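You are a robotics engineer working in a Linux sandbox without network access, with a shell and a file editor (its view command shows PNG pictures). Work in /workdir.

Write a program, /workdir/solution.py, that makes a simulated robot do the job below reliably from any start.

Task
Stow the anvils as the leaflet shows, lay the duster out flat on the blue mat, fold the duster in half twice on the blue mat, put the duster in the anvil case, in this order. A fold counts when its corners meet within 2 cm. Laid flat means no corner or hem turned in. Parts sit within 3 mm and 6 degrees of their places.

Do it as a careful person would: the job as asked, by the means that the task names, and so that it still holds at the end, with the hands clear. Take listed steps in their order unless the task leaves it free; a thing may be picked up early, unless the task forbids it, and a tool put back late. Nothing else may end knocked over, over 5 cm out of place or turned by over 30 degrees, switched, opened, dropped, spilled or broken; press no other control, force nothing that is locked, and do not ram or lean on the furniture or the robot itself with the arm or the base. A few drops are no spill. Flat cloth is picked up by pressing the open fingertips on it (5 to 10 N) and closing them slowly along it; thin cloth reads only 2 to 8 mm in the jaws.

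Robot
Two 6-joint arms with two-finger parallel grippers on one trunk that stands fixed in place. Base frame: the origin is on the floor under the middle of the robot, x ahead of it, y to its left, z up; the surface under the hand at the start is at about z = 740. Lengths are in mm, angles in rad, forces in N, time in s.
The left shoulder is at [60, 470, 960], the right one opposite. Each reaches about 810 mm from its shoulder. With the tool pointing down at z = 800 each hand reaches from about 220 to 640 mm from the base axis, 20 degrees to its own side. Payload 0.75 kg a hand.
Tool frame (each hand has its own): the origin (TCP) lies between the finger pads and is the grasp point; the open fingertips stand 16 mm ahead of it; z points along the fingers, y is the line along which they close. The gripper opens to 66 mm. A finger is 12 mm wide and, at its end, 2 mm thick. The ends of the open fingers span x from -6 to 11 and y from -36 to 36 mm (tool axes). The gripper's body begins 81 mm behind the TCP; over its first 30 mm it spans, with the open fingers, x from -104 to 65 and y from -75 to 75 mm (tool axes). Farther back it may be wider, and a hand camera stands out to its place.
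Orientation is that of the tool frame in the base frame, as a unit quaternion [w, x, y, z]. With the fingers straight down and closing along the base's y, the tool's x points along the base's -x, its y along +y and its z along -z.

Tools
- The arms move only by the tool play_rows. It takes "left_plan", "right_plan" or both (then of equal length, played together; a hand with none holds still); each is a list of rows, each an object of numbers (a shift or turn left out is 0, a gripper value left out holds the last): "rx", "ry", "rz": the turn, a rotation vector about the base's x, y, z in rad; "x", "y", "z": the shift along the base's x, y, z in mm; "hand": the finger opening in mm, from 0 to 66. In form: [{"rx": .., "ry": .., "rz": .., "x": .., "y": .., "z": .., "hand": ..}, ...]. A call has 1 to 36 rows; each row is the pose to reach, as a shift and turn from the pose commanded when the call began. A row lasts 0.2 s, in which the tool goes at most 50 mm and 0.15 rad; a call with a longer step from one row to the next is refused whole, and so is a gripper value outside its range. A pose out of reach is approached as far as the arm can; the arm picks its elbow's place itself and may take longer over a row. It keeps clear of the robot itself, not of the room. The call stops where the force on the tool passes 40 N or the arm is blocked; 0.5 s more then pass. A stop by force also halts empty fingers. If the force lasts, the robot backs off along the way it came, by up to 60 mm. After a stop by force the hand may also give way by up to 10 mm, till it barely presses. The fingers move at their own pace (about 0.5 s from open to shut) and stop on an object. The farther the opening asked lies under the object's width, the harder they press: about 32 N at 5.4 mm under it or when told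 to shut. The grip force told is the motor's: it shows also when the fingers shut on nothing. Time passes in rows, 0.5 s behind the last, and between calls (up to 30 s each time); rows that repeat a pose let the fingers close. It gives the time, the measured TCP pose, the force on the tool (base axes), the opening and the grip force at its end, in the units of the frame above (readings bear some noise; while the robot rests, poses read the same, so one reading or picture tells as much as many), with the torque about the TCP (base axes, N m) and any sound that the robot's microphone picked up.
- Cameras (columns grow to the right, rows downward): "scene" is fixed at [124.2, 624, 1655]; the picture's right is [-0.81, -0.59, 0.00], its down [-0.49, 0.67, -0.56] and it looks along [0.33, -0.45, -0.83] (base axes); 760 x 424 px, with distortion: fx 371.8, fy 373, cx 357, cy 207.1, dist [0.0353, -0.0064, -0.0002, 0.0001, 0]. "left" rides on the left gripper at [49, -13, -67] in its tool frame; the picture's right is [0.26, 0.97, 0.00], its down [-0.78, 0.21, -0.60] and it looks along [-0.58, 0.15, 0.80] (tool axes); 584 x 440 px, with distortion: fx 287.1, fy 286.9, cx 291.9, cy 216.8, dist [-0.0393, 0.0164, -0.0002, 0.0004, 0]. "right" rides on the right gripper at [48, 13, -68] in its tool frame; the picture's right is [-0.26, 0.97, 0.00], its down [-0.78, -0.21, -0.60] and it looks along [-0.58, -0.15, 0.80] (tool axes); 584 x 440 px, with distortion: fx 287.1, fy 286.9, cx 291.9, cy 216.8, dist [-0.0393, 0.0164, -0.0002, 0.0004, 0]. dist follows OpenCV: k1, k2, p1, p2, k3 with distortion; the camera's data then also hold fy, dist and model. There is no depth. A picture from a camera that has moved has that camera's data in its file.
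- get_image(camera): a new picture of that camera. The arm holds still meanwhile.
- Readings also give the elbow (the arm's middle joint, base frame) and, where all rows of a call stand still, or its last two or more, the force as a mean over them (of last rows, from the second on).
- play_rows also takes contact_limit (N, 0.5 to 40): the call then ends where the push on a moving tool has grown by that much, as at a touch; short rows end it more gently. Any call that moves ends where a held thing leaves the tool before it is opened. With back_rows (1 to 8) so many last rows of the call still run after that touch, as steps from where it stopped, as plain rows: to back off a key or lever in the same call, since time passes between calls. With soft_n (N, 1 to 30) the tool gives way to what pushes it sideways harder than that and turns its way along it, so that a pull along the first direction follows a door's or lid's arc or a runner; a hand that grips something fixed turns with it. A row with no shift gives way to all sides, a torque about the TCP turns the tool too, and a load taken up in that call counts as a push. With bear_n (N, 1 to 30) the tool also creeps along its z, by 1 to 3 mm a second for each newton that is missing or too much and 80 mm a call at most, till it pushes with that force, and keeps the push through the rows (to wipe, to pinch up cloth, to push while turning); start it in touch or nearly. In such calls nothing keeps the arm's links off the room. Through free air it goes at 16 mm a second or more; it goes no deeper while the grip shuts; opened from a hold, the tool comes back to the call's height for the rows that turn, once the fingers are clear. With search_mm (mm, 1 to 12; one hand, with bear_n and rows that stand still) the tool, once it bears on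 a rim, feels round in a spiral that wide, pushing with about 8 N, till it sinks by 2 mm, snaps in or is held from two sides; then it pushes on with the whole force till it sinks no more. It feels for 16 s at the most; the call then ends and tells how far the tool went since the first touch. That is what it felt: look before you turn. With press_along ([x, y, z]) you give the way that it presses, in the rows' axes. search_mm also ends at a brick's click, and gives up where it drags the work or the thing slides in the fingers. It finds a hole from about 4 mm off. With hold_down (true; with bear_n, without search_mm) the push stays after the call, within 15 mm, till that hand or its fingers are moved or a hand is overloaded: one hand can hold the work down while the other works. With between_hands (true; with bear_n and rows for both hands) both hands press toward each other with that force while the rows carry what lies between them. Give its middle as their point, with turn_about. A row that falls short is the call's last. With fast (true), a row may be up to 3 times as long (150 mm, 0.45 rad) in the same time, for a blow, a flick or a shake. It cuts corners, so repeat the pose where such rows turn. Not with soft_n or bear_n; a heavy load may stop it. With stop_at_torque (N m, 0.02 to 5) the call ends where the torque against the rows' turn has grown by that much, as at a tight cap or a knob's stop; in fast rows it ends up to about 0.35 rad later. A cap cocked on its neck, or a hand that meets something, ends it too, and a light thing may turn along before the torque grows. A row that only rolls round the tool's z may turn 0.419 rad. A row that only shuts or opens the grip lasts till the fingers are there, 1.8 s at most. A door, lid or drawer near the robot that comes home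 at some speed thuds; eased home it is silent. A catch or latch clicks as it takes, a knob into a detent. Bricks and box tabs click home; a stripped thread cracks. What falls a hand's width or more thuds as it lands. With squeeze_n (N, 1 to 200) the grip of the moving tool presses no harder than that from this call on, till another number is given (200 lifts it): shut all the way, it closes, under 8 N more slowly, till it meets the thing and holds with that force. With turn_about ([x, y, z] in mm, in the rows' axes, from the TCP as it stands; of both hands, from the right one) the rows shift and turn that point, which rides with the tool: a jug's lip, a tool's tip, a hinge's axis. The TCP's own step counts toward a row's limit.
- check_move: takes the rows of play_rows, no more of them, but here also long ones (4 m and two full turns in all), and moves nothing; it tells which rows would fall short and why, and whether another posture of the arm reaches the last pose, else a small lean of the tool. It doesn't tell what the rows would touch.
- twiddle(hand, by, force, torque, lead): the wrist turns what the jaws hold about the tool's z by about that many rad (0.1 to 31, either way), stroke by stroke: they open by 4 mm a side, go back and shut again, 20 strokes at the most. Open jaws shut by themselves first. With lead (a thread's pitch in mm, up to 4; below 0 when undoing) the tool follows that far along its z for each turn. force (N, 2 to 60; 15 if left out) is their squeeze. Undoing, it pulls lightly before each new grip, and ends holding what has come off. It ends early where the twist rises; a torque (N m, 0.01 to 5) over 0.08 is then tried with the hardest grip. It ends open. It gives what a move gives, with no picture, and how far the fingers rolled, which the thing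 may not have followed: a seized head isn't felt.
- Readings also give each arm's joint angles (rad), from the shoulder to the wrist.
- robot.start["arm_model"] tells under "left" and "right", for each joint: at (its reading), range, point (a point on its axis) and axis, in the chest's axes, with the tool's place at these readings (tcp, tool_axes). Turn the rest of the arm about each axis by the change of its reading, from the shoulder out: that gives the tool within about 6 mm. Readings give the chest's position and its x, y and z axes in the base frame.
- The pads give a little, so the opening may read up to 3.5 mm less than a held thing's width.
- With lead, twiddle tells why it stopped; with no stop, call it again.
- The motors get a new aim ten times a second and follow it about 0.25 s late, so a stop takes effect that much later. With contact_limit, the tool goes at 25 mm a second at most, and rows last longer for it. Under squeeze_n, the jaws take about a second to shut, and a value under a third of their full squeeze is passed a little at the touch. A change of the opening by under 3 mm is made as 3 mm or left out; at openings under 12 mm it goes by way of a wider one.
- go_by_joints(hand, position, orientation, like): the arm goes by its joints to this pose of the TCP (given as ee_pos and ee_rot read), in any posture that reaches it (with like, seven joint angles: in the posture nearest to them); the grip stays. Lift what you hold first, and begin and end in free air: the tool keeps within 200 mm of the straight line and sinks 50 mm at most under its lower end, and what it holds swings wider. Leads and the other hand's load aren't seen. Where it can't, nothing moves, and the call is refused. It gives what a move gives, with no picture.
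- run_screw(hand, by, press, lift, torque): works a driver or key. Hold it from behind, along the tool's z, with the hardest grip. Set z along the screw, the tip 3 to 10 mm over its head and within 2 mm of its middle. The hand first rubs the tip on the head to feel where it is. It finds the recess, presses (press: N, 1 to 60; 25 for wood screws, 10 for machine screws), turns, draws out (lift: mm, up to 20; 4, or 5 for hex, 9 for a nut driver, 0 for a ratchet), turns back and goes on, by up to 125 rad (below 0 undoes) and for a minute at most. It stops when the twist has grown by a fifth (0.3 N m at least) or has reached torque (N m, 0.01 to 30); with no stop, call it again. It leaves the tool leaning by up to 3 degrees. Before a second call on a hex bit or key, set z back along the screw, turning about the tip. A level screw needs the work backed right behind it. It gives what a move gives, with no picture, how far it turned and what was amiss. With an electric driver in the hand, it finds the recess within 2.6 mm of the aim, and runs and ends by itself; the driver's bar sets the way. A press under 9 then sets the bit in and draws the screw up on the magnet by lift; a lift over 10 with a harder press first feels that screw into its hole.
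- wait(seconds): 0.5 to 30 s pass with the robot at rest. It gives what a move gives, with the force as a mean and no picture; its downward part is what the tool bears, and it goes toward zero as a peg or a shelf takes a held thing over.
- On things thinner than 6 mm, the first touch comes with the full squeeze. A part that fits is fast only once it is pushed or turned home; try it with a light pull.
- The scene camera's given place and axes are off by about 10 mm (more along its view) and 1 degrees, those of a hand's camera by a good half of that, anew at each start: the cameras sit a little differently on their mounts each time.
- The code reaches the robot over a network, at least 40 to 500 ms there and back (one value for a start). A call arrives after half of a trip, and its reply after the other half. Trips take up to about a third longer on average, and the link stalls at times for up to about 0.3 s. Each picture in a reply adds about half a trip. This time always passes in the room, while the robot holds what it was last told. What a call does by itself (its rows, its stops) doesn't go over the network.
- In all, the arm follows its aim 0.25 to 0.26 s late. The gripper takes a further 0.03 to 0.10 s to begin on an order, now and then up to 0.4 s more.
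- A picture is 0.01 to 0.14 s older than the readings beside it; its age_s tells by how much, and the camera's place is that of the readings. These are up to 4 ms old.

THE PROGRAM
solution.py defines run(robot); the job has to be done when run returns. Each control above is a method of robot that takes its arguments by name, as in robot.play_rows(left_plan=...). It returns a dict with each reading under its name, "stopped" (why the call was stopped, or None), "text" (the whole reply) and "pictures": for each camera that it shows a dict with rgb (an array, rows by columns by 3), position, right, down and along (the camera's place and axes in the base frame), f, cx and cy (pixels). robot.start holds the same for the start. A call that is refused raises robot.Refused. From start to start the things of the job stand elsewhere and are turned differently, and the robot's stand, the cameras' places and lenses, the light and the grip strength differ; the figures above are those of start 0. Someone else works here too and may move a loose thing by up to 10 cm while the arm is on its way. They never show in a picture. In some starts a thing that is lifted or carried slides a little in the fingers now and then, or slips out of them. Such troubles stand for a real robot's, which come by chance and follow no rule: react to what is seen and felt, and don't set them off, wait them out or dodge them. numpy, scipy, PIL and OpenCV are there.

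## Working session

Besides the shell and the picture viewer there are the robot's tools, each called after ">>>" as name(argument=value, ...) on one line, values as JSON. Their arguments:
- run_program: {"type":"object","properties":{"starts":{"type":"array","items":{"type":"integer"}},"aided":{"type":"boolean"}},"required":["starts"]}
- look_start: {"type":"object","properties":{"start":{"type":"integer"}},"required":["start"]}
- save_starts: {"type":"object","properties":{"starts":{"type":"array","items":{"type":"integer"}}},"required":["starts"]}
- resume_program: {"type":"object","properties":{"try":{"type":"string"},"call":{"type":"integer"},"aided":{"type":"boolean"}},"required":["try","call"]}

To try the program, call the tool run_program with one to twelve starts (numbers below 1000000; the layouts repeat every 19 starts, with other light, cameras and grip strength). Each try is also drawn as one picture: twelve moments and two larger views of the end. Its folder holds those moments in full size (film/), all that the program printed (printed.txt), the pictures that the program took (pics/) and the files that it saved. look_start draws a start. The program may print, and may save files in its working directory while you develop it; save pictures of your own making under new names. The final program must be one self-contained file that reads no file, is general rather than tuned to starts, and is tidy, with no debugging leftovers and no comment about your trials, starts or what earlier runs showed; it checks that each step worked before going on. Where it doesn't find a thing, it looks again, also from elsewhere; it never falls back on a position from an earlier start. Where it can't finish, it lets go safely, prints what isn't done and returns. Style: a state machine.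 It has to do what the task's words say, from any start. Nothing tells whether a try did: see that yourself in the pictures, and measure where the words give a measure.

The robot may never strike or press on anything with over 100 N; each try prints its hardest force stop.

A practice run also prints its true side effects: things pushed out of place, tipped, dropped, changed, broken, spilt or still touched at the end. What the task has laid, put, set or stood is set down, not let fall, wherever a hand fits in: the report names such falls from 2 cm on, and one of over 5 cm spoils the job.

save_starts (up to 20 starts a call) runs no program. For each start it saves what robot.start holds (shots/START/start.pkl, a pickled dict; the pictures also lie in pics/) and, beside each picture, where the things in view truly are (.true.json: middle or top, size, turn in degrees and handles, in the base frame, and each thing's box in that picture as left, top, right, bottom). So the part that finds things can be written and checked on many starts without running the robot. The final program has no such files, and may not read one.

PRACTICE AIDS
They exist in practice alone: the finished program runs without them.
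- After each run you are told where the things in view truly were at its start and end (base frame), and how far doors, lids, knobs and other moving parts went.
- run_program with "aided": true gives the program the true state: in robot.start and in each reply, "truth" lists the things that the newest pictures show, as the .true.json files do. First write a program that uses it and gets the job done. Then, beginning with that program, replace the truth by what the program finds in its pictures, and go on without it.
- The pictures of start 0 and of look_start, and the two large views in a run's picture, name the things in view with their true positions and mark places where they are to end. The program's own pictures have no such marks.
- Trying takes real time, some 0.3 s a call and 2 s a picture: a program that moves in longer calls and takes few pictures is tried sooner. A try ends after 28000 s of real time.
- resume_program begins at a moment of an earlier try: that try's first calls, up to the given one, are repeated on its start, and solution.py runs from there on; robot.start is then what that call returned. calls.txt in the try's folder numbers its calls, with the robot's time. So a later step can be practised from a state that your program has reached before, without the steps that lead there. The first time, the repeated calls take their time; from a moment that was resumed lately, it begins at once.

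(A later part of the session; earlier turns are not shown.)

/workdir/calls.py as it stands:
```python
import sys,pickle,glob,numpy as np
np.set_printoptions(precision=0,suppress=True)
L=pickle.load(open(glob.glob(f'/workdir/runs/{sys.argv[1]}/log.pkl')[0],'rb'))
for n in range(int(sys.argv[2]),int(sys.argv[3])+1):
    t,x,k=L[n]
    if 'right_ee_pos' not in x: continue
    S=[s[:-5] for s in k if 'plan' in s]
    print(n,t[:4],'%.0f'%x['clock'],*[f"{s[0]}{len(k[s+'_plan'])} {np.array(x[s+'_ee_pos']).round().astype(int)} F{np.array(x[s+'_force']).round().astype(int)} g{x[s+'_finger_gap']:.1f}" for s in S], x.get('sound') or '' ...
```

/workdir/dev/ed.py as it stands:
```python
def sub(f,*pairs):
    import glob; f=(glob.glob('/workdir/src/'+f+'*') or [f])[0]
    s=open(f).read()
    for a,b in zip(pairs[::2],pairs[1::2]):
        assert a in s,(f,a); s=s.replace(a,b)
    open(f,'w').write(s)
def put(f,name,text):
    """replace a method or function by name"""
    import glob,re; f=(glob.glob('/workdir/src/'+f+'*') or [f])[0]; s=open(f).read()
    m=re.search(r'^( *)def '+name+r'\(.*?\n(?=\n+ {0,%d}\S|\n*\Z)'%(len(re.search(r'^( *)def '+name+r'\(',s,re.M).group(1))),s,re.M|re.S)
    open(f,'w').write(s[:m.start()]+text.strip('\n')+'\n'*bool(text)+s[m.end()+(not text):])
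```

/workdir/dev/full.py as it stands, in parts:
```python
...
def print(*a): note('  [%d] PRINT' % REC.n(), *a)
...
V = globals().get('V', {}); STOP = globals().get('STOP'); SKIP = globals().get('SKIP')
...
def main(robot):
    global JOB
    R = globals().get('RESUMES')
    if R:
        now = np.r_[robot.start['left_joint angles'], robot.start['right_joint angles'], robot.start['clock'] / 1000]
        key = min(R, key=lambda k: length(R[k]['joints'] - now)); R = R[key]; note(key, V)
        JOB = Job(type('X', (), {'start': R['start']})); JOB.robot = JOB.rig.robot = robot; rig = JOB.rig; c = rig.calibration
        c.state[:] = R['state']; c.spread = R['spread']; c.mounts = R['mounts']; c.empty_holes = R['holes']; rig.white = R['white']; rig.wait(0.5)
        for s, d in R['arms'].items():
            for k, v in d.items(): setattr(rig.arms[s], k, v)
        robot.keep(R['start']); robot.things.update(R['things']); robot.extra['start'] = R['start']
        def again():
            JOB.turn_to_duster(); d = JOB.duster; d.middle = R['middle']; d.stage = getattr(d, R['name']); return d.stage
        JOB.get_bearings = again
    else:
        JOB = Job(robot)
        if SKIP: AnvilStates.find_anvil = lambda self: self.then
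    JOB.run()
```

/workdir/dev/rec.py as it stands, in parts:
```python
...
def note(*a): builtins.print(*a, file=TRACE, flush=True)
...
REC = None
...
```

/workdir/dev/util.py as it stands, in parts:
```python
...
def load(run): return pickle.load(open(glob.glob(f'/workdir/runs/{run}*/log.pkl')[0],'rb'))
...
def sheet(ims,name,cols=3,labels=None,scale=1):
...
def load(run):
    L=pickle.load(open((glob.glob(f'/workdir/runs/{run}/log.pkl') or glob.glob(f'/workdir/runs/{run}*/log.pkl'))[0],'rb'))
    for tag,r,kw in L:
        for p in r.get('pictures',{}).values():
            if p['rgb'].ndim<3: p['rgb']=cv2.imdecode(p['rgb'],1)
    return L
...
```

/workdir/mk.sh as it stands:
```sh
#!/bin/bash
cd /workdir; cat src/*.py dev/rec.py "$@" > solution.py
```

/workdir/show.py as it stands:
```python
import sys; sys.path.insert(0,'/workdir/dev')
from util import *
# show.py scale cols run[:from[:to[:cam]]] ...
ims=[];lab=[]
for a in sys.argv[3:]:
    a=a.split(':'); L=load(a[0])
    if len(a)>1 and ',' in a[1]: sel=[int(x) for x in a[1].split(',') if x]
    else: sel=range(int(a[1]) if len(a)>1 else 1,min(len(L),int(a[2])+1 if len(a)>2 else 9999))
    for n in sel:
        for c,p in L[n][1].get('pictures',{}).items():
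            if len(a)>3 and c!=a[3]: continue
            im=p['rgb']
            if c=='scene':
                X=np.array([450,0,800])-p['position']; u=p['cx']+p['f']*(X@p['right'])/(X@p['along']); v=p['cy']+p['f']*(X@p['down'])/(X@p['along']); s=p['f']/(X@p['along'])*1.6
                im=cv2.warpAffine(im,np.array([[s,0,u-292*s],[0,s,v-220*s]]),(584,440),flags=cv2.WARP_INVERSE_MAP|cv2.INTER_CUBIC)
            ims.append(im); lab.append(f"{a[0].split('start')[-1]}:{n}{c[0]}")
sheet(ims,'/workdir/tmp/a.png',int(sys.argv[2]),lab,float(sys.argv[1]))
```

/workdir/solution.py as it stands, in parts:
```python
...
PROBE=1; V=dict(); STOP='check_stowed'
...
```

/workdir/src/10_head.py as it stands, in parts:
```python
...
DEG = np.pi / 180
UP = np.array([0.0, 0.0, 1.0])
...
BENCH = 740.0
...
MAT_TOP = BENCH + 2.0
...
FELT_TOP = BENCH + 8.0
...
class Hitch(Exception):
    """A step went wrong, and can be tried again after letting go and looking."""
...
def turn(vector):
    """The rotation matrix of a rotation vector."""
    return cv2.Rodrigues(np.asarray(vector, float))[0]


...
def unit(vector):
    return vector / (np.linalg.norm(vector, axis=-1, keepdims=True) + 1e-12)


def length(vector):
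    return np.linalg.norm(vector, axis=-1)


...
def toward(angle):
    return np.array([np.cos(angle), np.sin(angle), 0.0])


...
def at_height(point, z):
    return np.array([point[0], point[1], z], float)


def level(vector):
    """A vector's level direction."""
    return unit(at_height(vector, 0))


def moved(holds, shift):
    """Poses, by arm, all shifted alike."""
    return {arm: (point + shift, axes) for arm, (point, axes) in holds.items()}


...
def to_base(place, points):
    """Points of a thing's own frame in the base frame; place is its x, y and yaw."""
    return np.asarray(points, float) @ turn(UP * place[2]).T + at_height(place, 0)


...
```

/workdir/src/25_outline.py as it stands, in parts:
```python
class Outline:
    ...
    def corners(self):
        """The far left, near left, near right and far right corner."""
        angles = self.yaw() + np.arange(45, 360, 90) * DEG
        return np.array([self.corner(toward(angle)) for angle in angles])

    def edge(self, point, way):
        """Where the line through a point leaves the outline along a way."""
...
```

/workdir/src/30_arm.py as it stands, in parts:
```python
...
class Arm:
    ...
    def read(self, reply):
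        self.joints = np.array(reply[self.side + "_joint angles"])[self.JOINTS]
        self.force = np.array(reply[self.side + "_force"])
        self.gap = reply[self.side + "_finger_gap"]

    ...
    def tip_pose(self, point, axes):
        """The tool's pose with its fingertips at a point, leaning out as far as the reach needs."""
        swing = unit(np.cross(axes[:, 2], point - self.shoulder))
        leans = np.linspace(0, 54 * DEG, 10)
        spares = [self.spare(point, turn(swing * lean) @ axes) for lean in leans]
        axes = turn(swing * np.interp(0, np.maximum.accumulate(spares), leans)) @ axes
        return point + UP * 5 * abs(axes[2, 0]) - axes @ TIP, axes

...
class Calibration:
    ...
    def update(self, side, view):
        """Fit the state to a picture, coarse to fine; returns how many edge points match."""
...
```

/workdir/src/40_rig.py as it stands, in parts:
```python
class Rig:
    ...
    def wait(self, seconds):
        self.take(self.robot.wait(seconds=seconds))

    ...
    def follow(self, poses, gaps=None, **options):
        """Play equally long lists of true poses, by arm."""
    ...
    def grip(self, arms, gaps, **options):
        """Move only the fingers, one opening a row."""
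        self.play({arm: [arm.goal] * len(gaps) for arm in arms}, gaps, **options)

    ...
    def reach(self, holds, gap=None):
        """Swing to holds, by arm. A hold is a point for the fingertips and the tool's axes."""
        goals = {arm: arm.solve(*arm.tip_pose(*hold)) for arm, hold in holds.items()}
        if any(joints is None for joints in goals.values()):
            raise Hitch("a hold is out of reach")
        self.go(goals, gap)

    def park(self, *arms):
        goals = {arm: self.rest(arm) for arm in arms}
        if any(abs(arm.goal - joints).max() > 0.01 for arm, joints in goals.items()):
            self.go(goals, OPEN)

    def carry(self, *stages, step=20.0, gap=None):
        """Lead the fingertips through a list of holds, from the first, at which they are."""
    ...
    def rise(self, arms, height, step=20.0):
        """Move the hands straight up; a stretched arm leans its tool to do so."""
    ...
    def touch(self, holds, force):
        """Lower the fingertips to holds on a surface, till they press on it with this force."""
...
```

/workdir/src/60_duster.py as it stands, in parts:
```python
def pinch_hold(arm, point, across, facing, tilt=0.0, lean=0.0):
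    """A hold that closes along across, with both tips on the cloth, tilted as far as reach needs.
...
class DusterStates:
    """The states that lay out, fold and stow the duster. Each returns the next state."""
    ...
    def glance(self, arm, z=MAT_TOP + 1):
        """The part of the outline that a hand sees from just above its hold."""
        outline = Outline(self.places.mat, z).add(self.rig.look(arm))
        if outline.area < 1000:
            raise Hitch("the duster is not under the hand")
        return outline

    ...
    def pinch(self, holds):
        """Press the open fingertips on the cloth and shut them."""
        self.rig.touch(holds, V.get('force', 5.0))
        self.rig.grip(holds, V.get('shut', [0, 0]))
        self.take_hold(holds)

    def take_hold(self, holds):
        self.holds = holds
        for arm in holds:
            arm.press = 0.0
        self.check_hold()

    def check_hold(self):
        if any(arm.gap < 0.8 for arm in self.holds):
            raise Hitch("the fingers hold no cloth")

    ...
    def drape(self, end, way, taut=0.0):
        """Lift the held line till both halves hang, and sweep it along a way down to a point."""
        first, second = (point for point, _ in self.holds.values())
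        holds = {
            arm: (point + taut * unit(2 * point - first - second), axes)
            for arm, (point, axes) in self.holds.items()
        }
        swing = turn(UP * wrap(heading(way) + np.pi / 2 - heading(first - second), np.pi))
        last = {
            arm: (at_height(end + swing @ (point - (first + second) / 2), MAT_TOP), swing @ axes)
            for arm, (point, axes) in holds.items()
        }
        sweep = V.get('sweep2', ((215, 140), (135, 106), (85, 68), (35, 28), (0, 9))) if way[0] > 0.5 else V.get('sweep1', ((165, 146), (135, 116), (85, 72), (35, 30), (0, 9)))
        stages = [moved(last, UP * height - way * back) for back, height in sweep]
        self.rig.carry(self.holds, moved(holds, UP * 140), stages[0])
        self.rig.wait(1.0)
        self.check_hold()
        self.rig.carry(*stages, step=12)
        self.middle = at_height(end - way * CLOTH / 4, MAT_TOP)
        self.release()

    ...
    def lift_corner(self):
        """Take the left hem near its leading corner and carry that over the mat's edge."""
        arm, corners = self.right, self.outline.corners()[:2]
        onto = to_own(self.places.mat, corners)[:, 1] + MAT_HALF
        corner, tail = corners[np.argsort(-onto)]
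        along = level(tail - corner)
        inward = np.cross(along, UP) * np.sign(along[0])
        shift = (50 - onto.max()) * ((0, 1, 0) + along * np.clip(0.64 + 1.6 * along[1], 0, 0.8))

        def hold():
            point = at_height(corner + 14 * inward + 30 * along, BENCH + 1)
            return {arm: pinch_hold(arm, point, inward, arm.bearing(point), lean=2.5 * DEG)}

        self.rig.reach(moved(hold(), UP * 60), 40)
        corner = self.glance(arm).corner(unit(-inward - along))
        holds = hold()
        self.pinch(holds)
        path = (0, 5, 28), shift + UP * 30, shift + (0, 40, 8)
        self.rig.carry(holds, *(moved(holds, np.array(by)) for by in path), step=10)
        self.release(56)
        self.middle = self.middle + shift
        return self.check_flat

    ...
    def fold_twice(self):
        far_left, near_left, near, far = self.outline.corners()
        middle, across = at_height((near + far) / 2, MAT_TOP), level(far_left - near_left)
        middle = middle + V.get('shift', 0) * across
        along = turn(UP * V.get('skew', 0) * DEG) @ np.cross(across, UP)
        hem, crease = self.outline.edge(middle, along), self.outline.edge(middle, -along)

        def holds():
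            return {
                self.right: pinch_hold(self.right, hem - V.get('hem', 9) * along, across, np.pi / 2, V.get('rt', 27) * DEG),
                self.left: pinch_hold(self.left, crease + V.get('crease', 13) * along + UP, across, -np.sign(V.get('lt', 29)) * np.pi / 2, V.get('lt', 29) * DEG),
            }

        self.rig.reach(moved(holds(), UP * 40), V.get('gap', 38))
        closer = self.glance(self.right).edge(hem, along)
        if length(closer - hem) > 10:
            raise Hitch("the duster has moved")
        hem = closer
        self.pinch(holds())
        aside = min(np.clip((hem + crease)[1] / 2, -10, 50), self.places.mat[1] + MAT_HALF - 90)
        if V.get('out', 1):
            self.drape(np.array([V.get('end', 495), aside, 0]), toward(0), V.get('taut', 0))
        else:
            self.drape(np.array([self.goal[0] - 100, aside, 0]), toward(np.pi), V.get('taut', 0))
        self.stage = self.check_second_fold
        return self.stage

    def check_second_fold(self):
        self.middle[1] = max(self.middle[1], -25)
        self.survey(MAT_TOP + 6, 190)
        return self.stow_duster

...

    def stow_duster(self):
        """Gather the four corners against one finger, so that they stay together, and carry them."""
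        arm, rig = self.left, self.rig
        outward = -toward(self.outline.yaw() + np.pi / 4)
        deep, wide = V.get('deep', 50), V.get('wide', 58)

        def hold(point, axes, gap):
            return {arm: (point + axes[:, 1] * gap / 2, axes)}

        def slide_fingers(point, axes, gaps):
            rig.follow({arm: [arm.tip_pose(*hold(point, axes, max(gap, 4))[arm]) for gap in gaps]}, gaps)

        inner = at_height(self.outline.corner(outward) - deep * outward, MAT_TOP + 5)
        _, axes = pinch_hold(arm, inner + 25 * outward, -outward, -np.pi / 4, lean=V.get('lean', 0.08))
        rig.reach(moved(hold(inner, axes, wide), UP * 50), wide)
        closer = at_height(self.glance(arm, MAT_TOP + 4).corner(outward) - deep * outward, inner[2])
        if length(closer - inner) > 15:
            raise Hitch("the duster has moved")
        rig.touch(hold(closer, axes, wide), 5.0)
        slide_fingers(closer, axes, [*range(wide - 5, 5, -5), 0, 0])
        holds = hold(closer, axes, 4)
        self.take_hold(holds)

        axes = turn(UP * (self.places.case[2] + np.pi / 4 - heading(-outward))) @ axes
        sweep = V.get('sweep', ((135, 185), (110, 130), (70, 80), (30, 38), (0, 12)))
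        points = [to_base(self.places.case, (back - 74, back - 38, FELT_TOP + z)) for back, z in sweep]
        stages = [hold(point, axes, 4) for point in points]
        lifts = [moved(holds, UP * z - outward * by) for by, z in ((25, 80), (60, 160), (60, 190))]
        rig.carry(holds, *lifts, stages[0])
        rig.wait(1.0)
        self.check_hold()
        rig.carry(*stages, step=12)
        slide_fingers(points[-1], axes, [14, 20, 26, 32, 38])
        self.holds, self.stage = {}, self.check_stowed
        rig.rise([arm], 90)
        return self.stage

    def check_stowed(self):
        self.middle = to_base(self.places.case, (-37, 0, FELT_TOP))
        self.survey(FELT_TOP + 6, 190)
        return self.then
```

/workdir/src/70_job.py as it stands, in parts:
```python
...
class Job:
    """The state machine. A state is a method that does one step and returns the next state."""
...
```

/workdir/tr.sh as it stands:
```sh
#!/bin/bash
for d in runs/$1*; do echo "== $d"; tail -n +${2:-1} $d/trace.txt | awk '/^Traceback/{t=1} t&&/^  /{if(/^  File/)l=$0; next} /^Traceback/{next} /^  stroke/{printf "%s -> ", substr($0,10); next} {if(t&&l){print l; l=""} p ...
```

View /workdir/tmp/a.png

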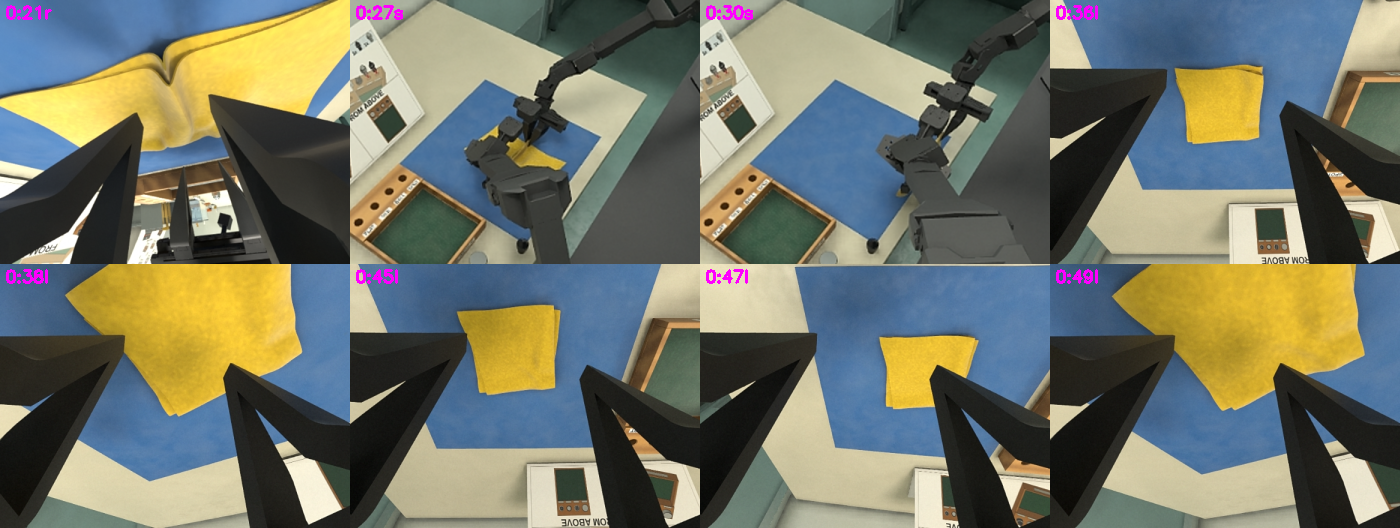

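```bash
cd /workdir && python calls.py 041_start0 9 12;python calls.py 041_start0 22 26; echo; python calls.py 040_start0 9 12; echo; python calls.py 041_start0 39 41; python calls.py 041_start0 50 53; python - <<'E'
import sys; sys.path.insert(0,'/workdir/dev')
from util import *
L=load('041_start0'); print(L[12][1]['text']); print(L[12][2])
E
```

```text
9 play 245 r6 [441 -36 766] F[-4 -3  4] g37.8 l6 [431  90 760] F[-6  5  5] g37.8 
10 play 246 r1 [441 -35 765] F[-2 -2  6] g37.8 l1 [432  90 759] F[-4  3  6] g37.8 
11 play 247 r1 [441 -35 765] F[ 1 -1  8] g38.2 l1 [432  90 759] F[-8  5  9] g37.8 
12 play 252 r2 [440 -33 765] F[-5 -4  8] g3.5 l2 [432  89 759] F[-5  3  8] g0.0 
22 play 276 r6 [438 -34 765] F[-7 -6  5] g37.4 l6 [436  92 759] F[-6  5  5] g37.8 
23 play 276 r1 [438 -33 764] F[-4 -5  6] g37.4 l1 [437  91 759] F[-3  2  6] g38.2 
24 play 277 r1 [438 -33 764] F[-7 -9 11] g37.4 l1 [437  91 759] F[-6  4  7] g37.8 
25 play 278 l1 [437  91 758] F[-3  2 10] g37.8 
26 play 284 r2 [439 -32 764] F[-5 -6  8] g4.3 l2 [438  90 758] F[-3  3  9] g3.1 

9 play 244 r6 [443 -36 768] F[1 2 3] g37.8 l6 [430  90 760] F[-5  4  4] g37.8 
10 play 245 r1 [443 -36 765] F[-6 -4  5] g37.8 l1 [432  90 759] F[-2  1  5] g37.8 
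11 play 246 r1 [443 -36 765] F[-6 -3  8] g37.8 l1 [432  90 759] F[-3  3  9] g37.8 
12 play 252 r2 [440 -34 765] F[-5 -3  9] g3.5 l2 [433  90 759] F[-3  2  6] g3.1 

39 play 312 l7 [435  12 766] F[-5  6  5] g58.1 
40 play 312 l1 [435  11 764] F[ 4 -6  9] g57.7 
41 play 316 l12 [422  -6 762] F[-10  16   4] g0.0 
50 play 328 l7 [429  -4 767] F[-2  3  4] g58.1 
51 play 329 l1 [429  -4 766] F[0 0 7] g57.7 
52 play 330 l1 [429  -4 766] F[-7  9  8] g58.1 
53 play 333 l12 [416 -21 763] F[-7 13  6] g0.0 
clock: 252.4
left_ee_pos: [431.9, 88.6, 758.8]
left_ee_rot: [0.183, 0.708, 0.665, -0.152]
left_force: [-5.0, 3.4, 8.0]
left_mean force: [-5.04, 3.87, 7.76]
left_moment: [0.0, 0.11, 0.03]
left_finger_gap: 0.0
left_grasp_force: 2.0
left_joint angles: [0.668, 0.745, 0.0, 1.574, 0.663, 0.595, -1.48]
left_elbow: [254.1, 317.0, 1140.1]
right_ee_pos: [440.1, -33.3, 764.7]
right_ee_rot: [0.162, -0.681, 0.689, 0.186]
right_force: [-4.8, -3.9, 8.3]
right_mean force: [-5.12, -4.09, 7.97]
right_moment: [0.01, -0.22, -0.08]
right_finger_gap: 3.5
right_grasp_force: 32.0
right_joint angles: [0.724, 0.867, 0.0, 1.3, 0.59, 0.744, -1.232]
right_elbow: [260.0, -293.2, 1109.1]
left joints allow a turn about the tool's z of: [1.571, -4.538]
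right joints allow a turn about the tool's z of: [4.189, -1.745]
chest position: [-0.2, 0.0, 959.9]
chest axes: [[1.0, 0.0, 0.0002], [0.0, 1.0, 0.0], [-0.0002, 0.0, 1.0]]
{'right_plan': [{'x': 0.0, 'y': 0.0, 'z': 0.0, 'rx': 0.0, 'ry': 0.0, 'rz': 0.0, 'hand': 0.0}, {'x': 0.0, 'y': 0.0, 'z': 0.0, 'rx': 1.3526024471791676e-18, 'ry': -9.982568349988822e-19, 'rz': -3.57426822287524e-18, 'hand': 0.0}], 'left_plan': [{'x': 0.0, 'y': 0.0, 'z': 0.0, 'rx': 0.0, 'ry': 0.0, 'rz': 0.0, 'hand': 0.0}, {'x': 0.0, 'y': 0.0, 'z': 0.0, 'rx': 1.2532959240554003e-18, 'ry': 2.534640514047543e-18, 'rz': -9.482754858096018e-19, 'hand': 0.0}]}
```

```bash
cd /workdir && cat > dev/pin.py <<'E'
def _pins(self):
    rig = self.rig
    far_left, near_left, near, far = self.outline.corners()
    middle, across = at_height((near + far) / 2, MAT_TOP), level(far_left - near_left); along = np.cross(across, UP)
    for i, P in enumerate(TRIALS):
        m = middle + across * P.get('x', (-85, -28, 28, 85)[i % 4])
        hem, crease = self.outline.edge(m, along), self.outline.edge(m, -along)
        def holds():
            return {self.right: pinch_hold(self.right, hem - P.get('hem', 9) * along, across, np.pi / 2, P.get('rt', 27) * DEG),
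                    self.left: pinch_hold(self.left, crease + P.get('crease', 13) * along + UP, across, P.get('lf', -1) * np.pi / 2, P.get('lt', 29) * DEG)}
        g = P.get('gap', 38)
        if i: rig.carry(moved(H, UP * 40), moved(holds(), UP * 40), gap=g)
        else: rig.reach(moved(holds(), UP * 40), g)
        H = holds(); rig.touch(H, P.get('force', 5.0)); F = [a.force[2] for a in H]
        rig.grip(H, [*range(g - P['slow'], 5, -P['slow']), 0, 0] if 'slow' in P else [0, 0]); g0 = [a.gap for a in H]
        for a in H: a.press = 0
        rig.carry(H, moved(H, UP * 25)); g1 = [a.gap for a in H]
        REC.get_image(camera='right'); REC.get_image(camera='left')
        note(P, 'F', F, 'gaps r,l', g0, g1)
        rig.touch(H, 3.0); rig.grip(H, [14, 22, 30, 38]); rig.rise(H, 40)
    return None
DusterStates.fold_twice = _pins
E
cat > tmp/p.py <<'E'
TRIALS=[dict(hem=14,crease=20),dict(hem=14,crease=20,slow=4),dict(hem=9,crease=13,slow=4),dict(hem=22,crease=28,slow=4,force=10)]
E
./mk.sh tmp/resume.py tmp/p.py dev/full.py dev/pin.py
cat > crop.py <<'E'
import sys; sys.path.insert(0,'/workdir/dev')
from util import *
# crop.py cols run:from : hand pictures cropped round the fingertips
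ims=[];lab=[]
for a in sys.argv[2:]:
    a=a.split(':'); L=load(a[0])
    for cam in ('right','left'):
      for n in range(int(a[1]),min(len(L),int(a[2])+1 if len(a)>2 else 999)):
        p=L[n][1].get('pictures',{}).get(cam)
        if p: ims.append(p['rgb'][10:310,122:462]); lab.append(f"{n}{cam[0]}")
sheet(ims,'/workdir/tmp/a.png',int(sys.argv[1]),lab)
E
```

```text
(no output)
```

>>> resume_program(try="037_start0", call=107, aided=true)

```text
start 0: the program ran to its end; ended at 388 s after 84 calls; force stops 0; side effects: none; picture: runs/042_start0/film.png
truly, at the start (base frame, mm): flat anvil middle [343.0, 333.0, 760.0], turned -102.0 degrees; vee anvil middle [315.0, 492.0, 763.0], turned 25.0 degrees; ball anvil middle [454.0, 553.0, 765.0], turned -93.0 degrees; spot anvil middle [284.0, 243.0, 767.0], turned -85.0 degrees; duster middle [484.0, -240.0, 741.0], its own corners [[300.0, -336.0, 741.0], [569.0, -420.0, 742.0], [658.0, -151.0, 743.0], [390.0, -67.0, 743.0]], 100% lying open; blue mat top [485.0, 25.0, 742.0], turned -90.0 degrees; anvil case top [488.0, 345.0, 748.0], turned -90.0 degrees; anvil case middle [525.0, 345.0, 760.0], turned -90.0 degrees
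truly, at the end (base frame, mm): flat anvil middle [343.0, 333.0, 760.0], turned -102.0 degrees; vee anvil middle [315.0, 492.0, 763.0], turned 25.0 degrees; ball anvil middle [454.0, 553.0, 765.0], turned -93.0 degrees; spot anvil middle [284.0, 243.0, 767.0], turned -85.0 degrees; duster middle [420.0, 37.0, 750.0], its own corners [[332.0, -43.0, 744.0], [518.0, -17.0, 762.0], [534.0, -11.0, 744.0], [335.0, -35.0, 743.0]], 38% lying open; anvil case top [488.0, 345.0, 748.0], turned -90.0 degrees; anvil case middle [525.0, 345.0, 760.0], turned -90.0 degrees
```

```bash
cd /workdir && ./tr.sh 042 3; python crop.py 4 042_start0:6
```

```text
== runs/042_start0
{'hem': 14,'crease': 20} F [np.float64(8.1),np.float64(7.7)] gaps r,l [2.3,3.5] [2.3,3.1]
 [23] play_rows stopped in row 8 (right hand): the held thing left the tool; the commanded pose is now the measured one
 [23] PRINT Hitch in _pins: stopped in row 8 (right hand): the held thing left the tool; the commanded pose is now the measured one
23 let_go check_first_fold
24 first_fold [127 238 138 231] [278 260] 30.7 [438 31] 5 D-A [-6 -9] C-B [-18 -13] 
{'hem': 14,'crease': 20} F [np.float64(11.1),np.float64(8.3)] gaps r,l [2.7,2.3] [2.7,2.3]
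{'hem': 14,'crease': 20,'slow': 4} F [np.float64(8.7),np.float64(7.7)] gaps r,l [4.3,3.9] [3.9,3.5]
{'hem': 9,'crease': 13,'slow': 4} F [np.float64(8.2),np.float64(8.6)] gaps r,l [2.3,4.3] [2.3,2.0]
{'hem': 22,'crease': 28,'slow': 4,'force': 10} F [np.float64(12.8),np.float64(14.3)] gaps r,l [4.3,7.0] [1.6,2.0]
```

View /workdir/tmp/a.png

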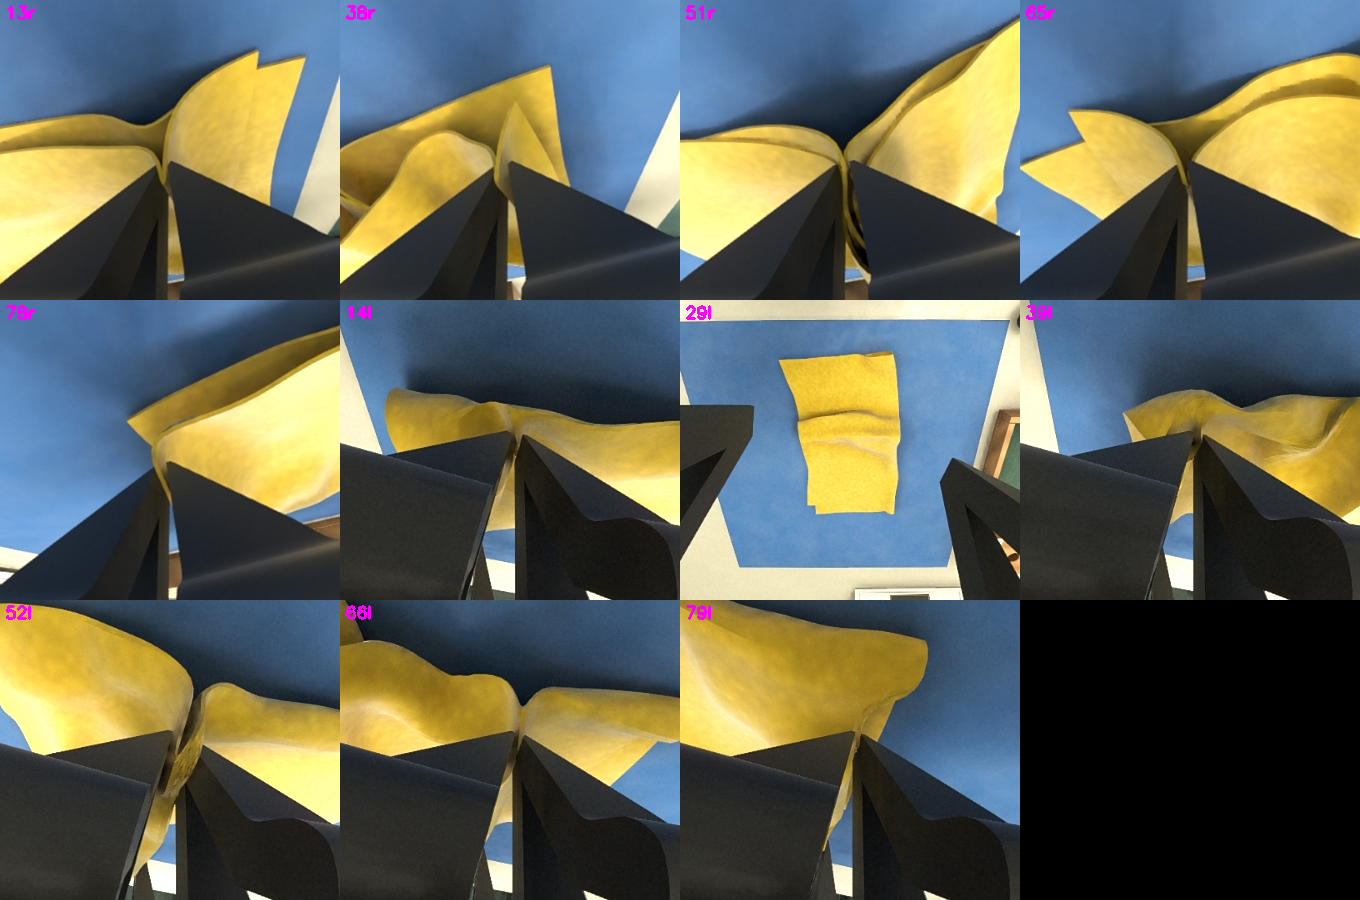

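```bash
cd /workdir && python - <<'E'
import sys,json,glob; sys.path.insert(0,'/workdir/dev')
from ed import *
import pickle, numpy as np
K={}
for i in range(19):
    s=pickle.load(open(f'/workdir/shots/{i}/start.pkl','rb')); K[i]=[round(v) for v in list(s['left_ee_pos'])+list(s['right_ee_pos'])]
print(K)
print(sorted(int(d.split('/')[-1]) for d in glob.glob('/workdir/shots/*')))
for i in (19,20,38):
    try: s=pickle.load(open(f'/workdir/shots/{i}/start.pkl','rb')); print(i,s['left_ee_pos'],s['right_ee_pos'])
    except Exception as e: pass
s=open('/workdir/dev/full.py').read()
s=s.replace("        JOB = Job(robot)\n","""        JOB = Job(robot)
        K = %r
        lay = min(K, key=lambda k: length(np.r_[robot.start['left_ee_pos'], robot.start['right_ee_pos']] - K[k]))
        own = {}
        for ks, v in globals().get('VS', {}).items():
            if lay in ks: own.update(v)
        V.update(own); note('layout', lay, *['%%s=%%s' %% kv for kv in own.items()])
""" % K)
open('/workdir/dev/full.py','w').write(s)
E
python show.py 0.6 3 037_start1:9:22
```

```text
{0: [383, 352, 1087, 284, -49, 1053], 1: [432, 353, 1027, 279, -71, 1088], 2: [400, 282, 1052, 283, -54, 1076], 3: [402, 436, 1080, 287, 24, 957], 4: [334, 294, 989, 283, -55, 1064], 5: [381, 170, 980, 309, -171, 1059], 6: [324, 141, 1032, 322, -144, 1005], 7: [418, 332, 980, 342, -80, 1003], 8: [335, 110, 1012, 370, -193, 1003], 9: [348, 289, 1001, 280, -70, 1075], 10: [340, 243, 1090, 283, -54, 1054], 11: [426, 378, 988, 350, -39, 1012], 12: [316, 157, 1034, 321, -147, 1025], 13: [360, 211, 988, 340, -93, 1016], 14: [266, 112, 1079, 361, -209, 1047], 15: [306, 176, 1081, 281, -63, 1053], 16: [345, 236, 1038, 281, -65, 1081], 17: [358, 216, 1031, 277, -80, 1068], 18: [330, 256, 1068, 276, -82, 1065]}
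[0, 1, 2, 3, 4, 5, 6, 7, 8, 9, 10, 11, 12, 13, 14, 15, 16, 17, 18, 19, 20, 21, 22, 23, 24, 25, 26, 27, 28, 29, 30, 31, 32, 33, 34, 35, 36, 37, 38]
19 [414.5, 363.2, 987.3] [288.3, -6.2, 1041.5]
20 [356.3, 216.6, 1028.5] [283.7, -50.1, 1057.0]
38 [332.9, 343.6, 1062.6] [288.6, -3.4, 1037.1]
```

View /workdir/tmp/a.png

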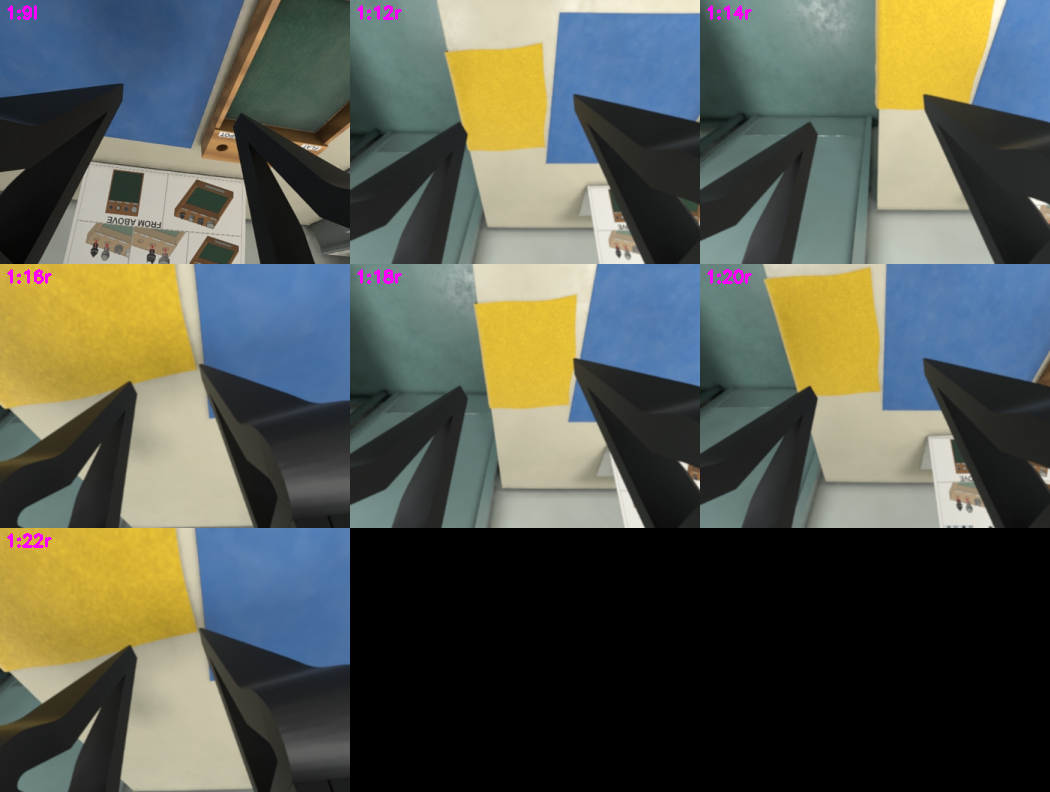

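```bash
cd /workdir && python - <<'E'
import sys; sys.path.insert(0,'/workdir/dev')
from ed import *
sub('60',"""            point = at_height(corner + 14 * inward + 30 * along, BENCH + 1)
""","""            point = at_height(hem + 14 * inward, BENCH + 1)
""","""        self.rig.reach(moved(hold(), UP * 60), 40)
        corner = self.glance(arm).corner(unit(-inward - along))
""","""        hem = corner + 30 * along
        self.rig.reach(moved(hold(), UP * 60), 40)
        hem = self.glance(arm).edge(hem, -inward)
""","V.get('shut', [0, 0])","[*range(round(max(arm.gap for arm in holds)) - 4, 5, -4), 0, 0] if V.get('slow', 1) else [0, 0]",
"V.get('crease', 13)","V.get('crease', 18)","V.get('shift', 0)","V.get('shift', -2)",
"((215, 140), (135, 106), (85, 68), (35, 28), (0, 9))","((230, 140), (155, 106), (105, 68), (55, 28), (25, 12), (0, 9))","V.get('end', 495)","V.get('end', 505)")
put('60','stow_duster','''    def stow_duster(self):
        """Gather the four corners against one finger, so that they stay together, and carry them."""
        arm, rig = self.left, self.rig
        yaw, off = self.outline.yaw(), V.get('off', 0)
        outward = -toward(yaw + (0 if off else np.pi / 4))
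        deep, wide = V.get('deep', 46), V.get('wide', 56)

        def hold(point, axes, way, gap):
            return {arm: (point + axes[:, 1] * np.sign(axes[:, 1] @ way) * gap / 2, axes)}

        def slide_fingers(point, axes, way, gaps):
            rig.follow({arm: [arm.tip_pose(*hold(point, axes, way, max(gap, 4))[arm]) for gap in gaps]}, gaps)

        rough = self.outline.corner(-toward(yaw + np.pi / 4)) + off * toward(yaw + np.pi / 2)

        def inner(outline):
            return at_height((outline.edge(rough, outward) if off else outline.corner(outward)) - deep * outward, MAT_TOP + 4)

        point = inner(self.outline)
        _, axes = pinch_hold(arm, point + 25 * outward, -outward, -np.pi / 4, lean=V.get('lean', 0.06))
        rig.park(self.right)
        rig.reach(moved(hold(point, axes, outward, wide), UP * 50), wide)
        closer = inner(self.glance(arm, MAT_TOP + 2))
        if length(closer - point) > 15:
            raise Hitch("the duster has moved")
        rig.touch(hold(closer, axes, outward, wide), 5.0)
        slide_fingers(closer, axes, outward, [*range(wide - 5, 5, -5), 0, 0])
        holds = hold(closer, axes, outward, 4)
        self.take_hold(holds)

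        swing = turn(UP * (self.places.case[2] - yaw))
        offset = swing @ at_height(closer - self.outline.middle(), 0)
        end = to_base(self.places.case, (-36, 0, FELT_TOP)) + offset
        sweep = V.get('sweep', ((115, 160), (100, 115), (70, 75), (30, 36), (0, 12)))
        points = [end + UP * z - back * unit(offset) for back, z in sweep]
        stages = [hold(point, swing @ axes, outward, 4) for point in points]
        lifts = [moved(holds, UP * z - unit(offset) * by) for by, z in ((25, 80), (60, 160), (60, 215))]
        above = moved(stages[0], UP * 50)
        rig.carry(holds, *lifts, above)
        rig.wait(1.0)
        self.check_hold()
        rig.carry(above, *stages, step=12)
        slide_fingers(points[-1], swing @ axes, outward, [14, 20, 26, 32, 38])
        self.holds, self.stage = {}, self.check_stowed
        rig.rise([arm], 90)
        return self.stage
''')
E
cat > tmp/p.py <<'E'
SKIP=1; PROBE=1
VS={(0,2,5,9,17):dict(off=30), (4,12):dict(off=70), (2,3,6,12):dict(crease=22)}
E
./mk.sh tmp/p.py dev/full.py
```

```text
(no output)
```

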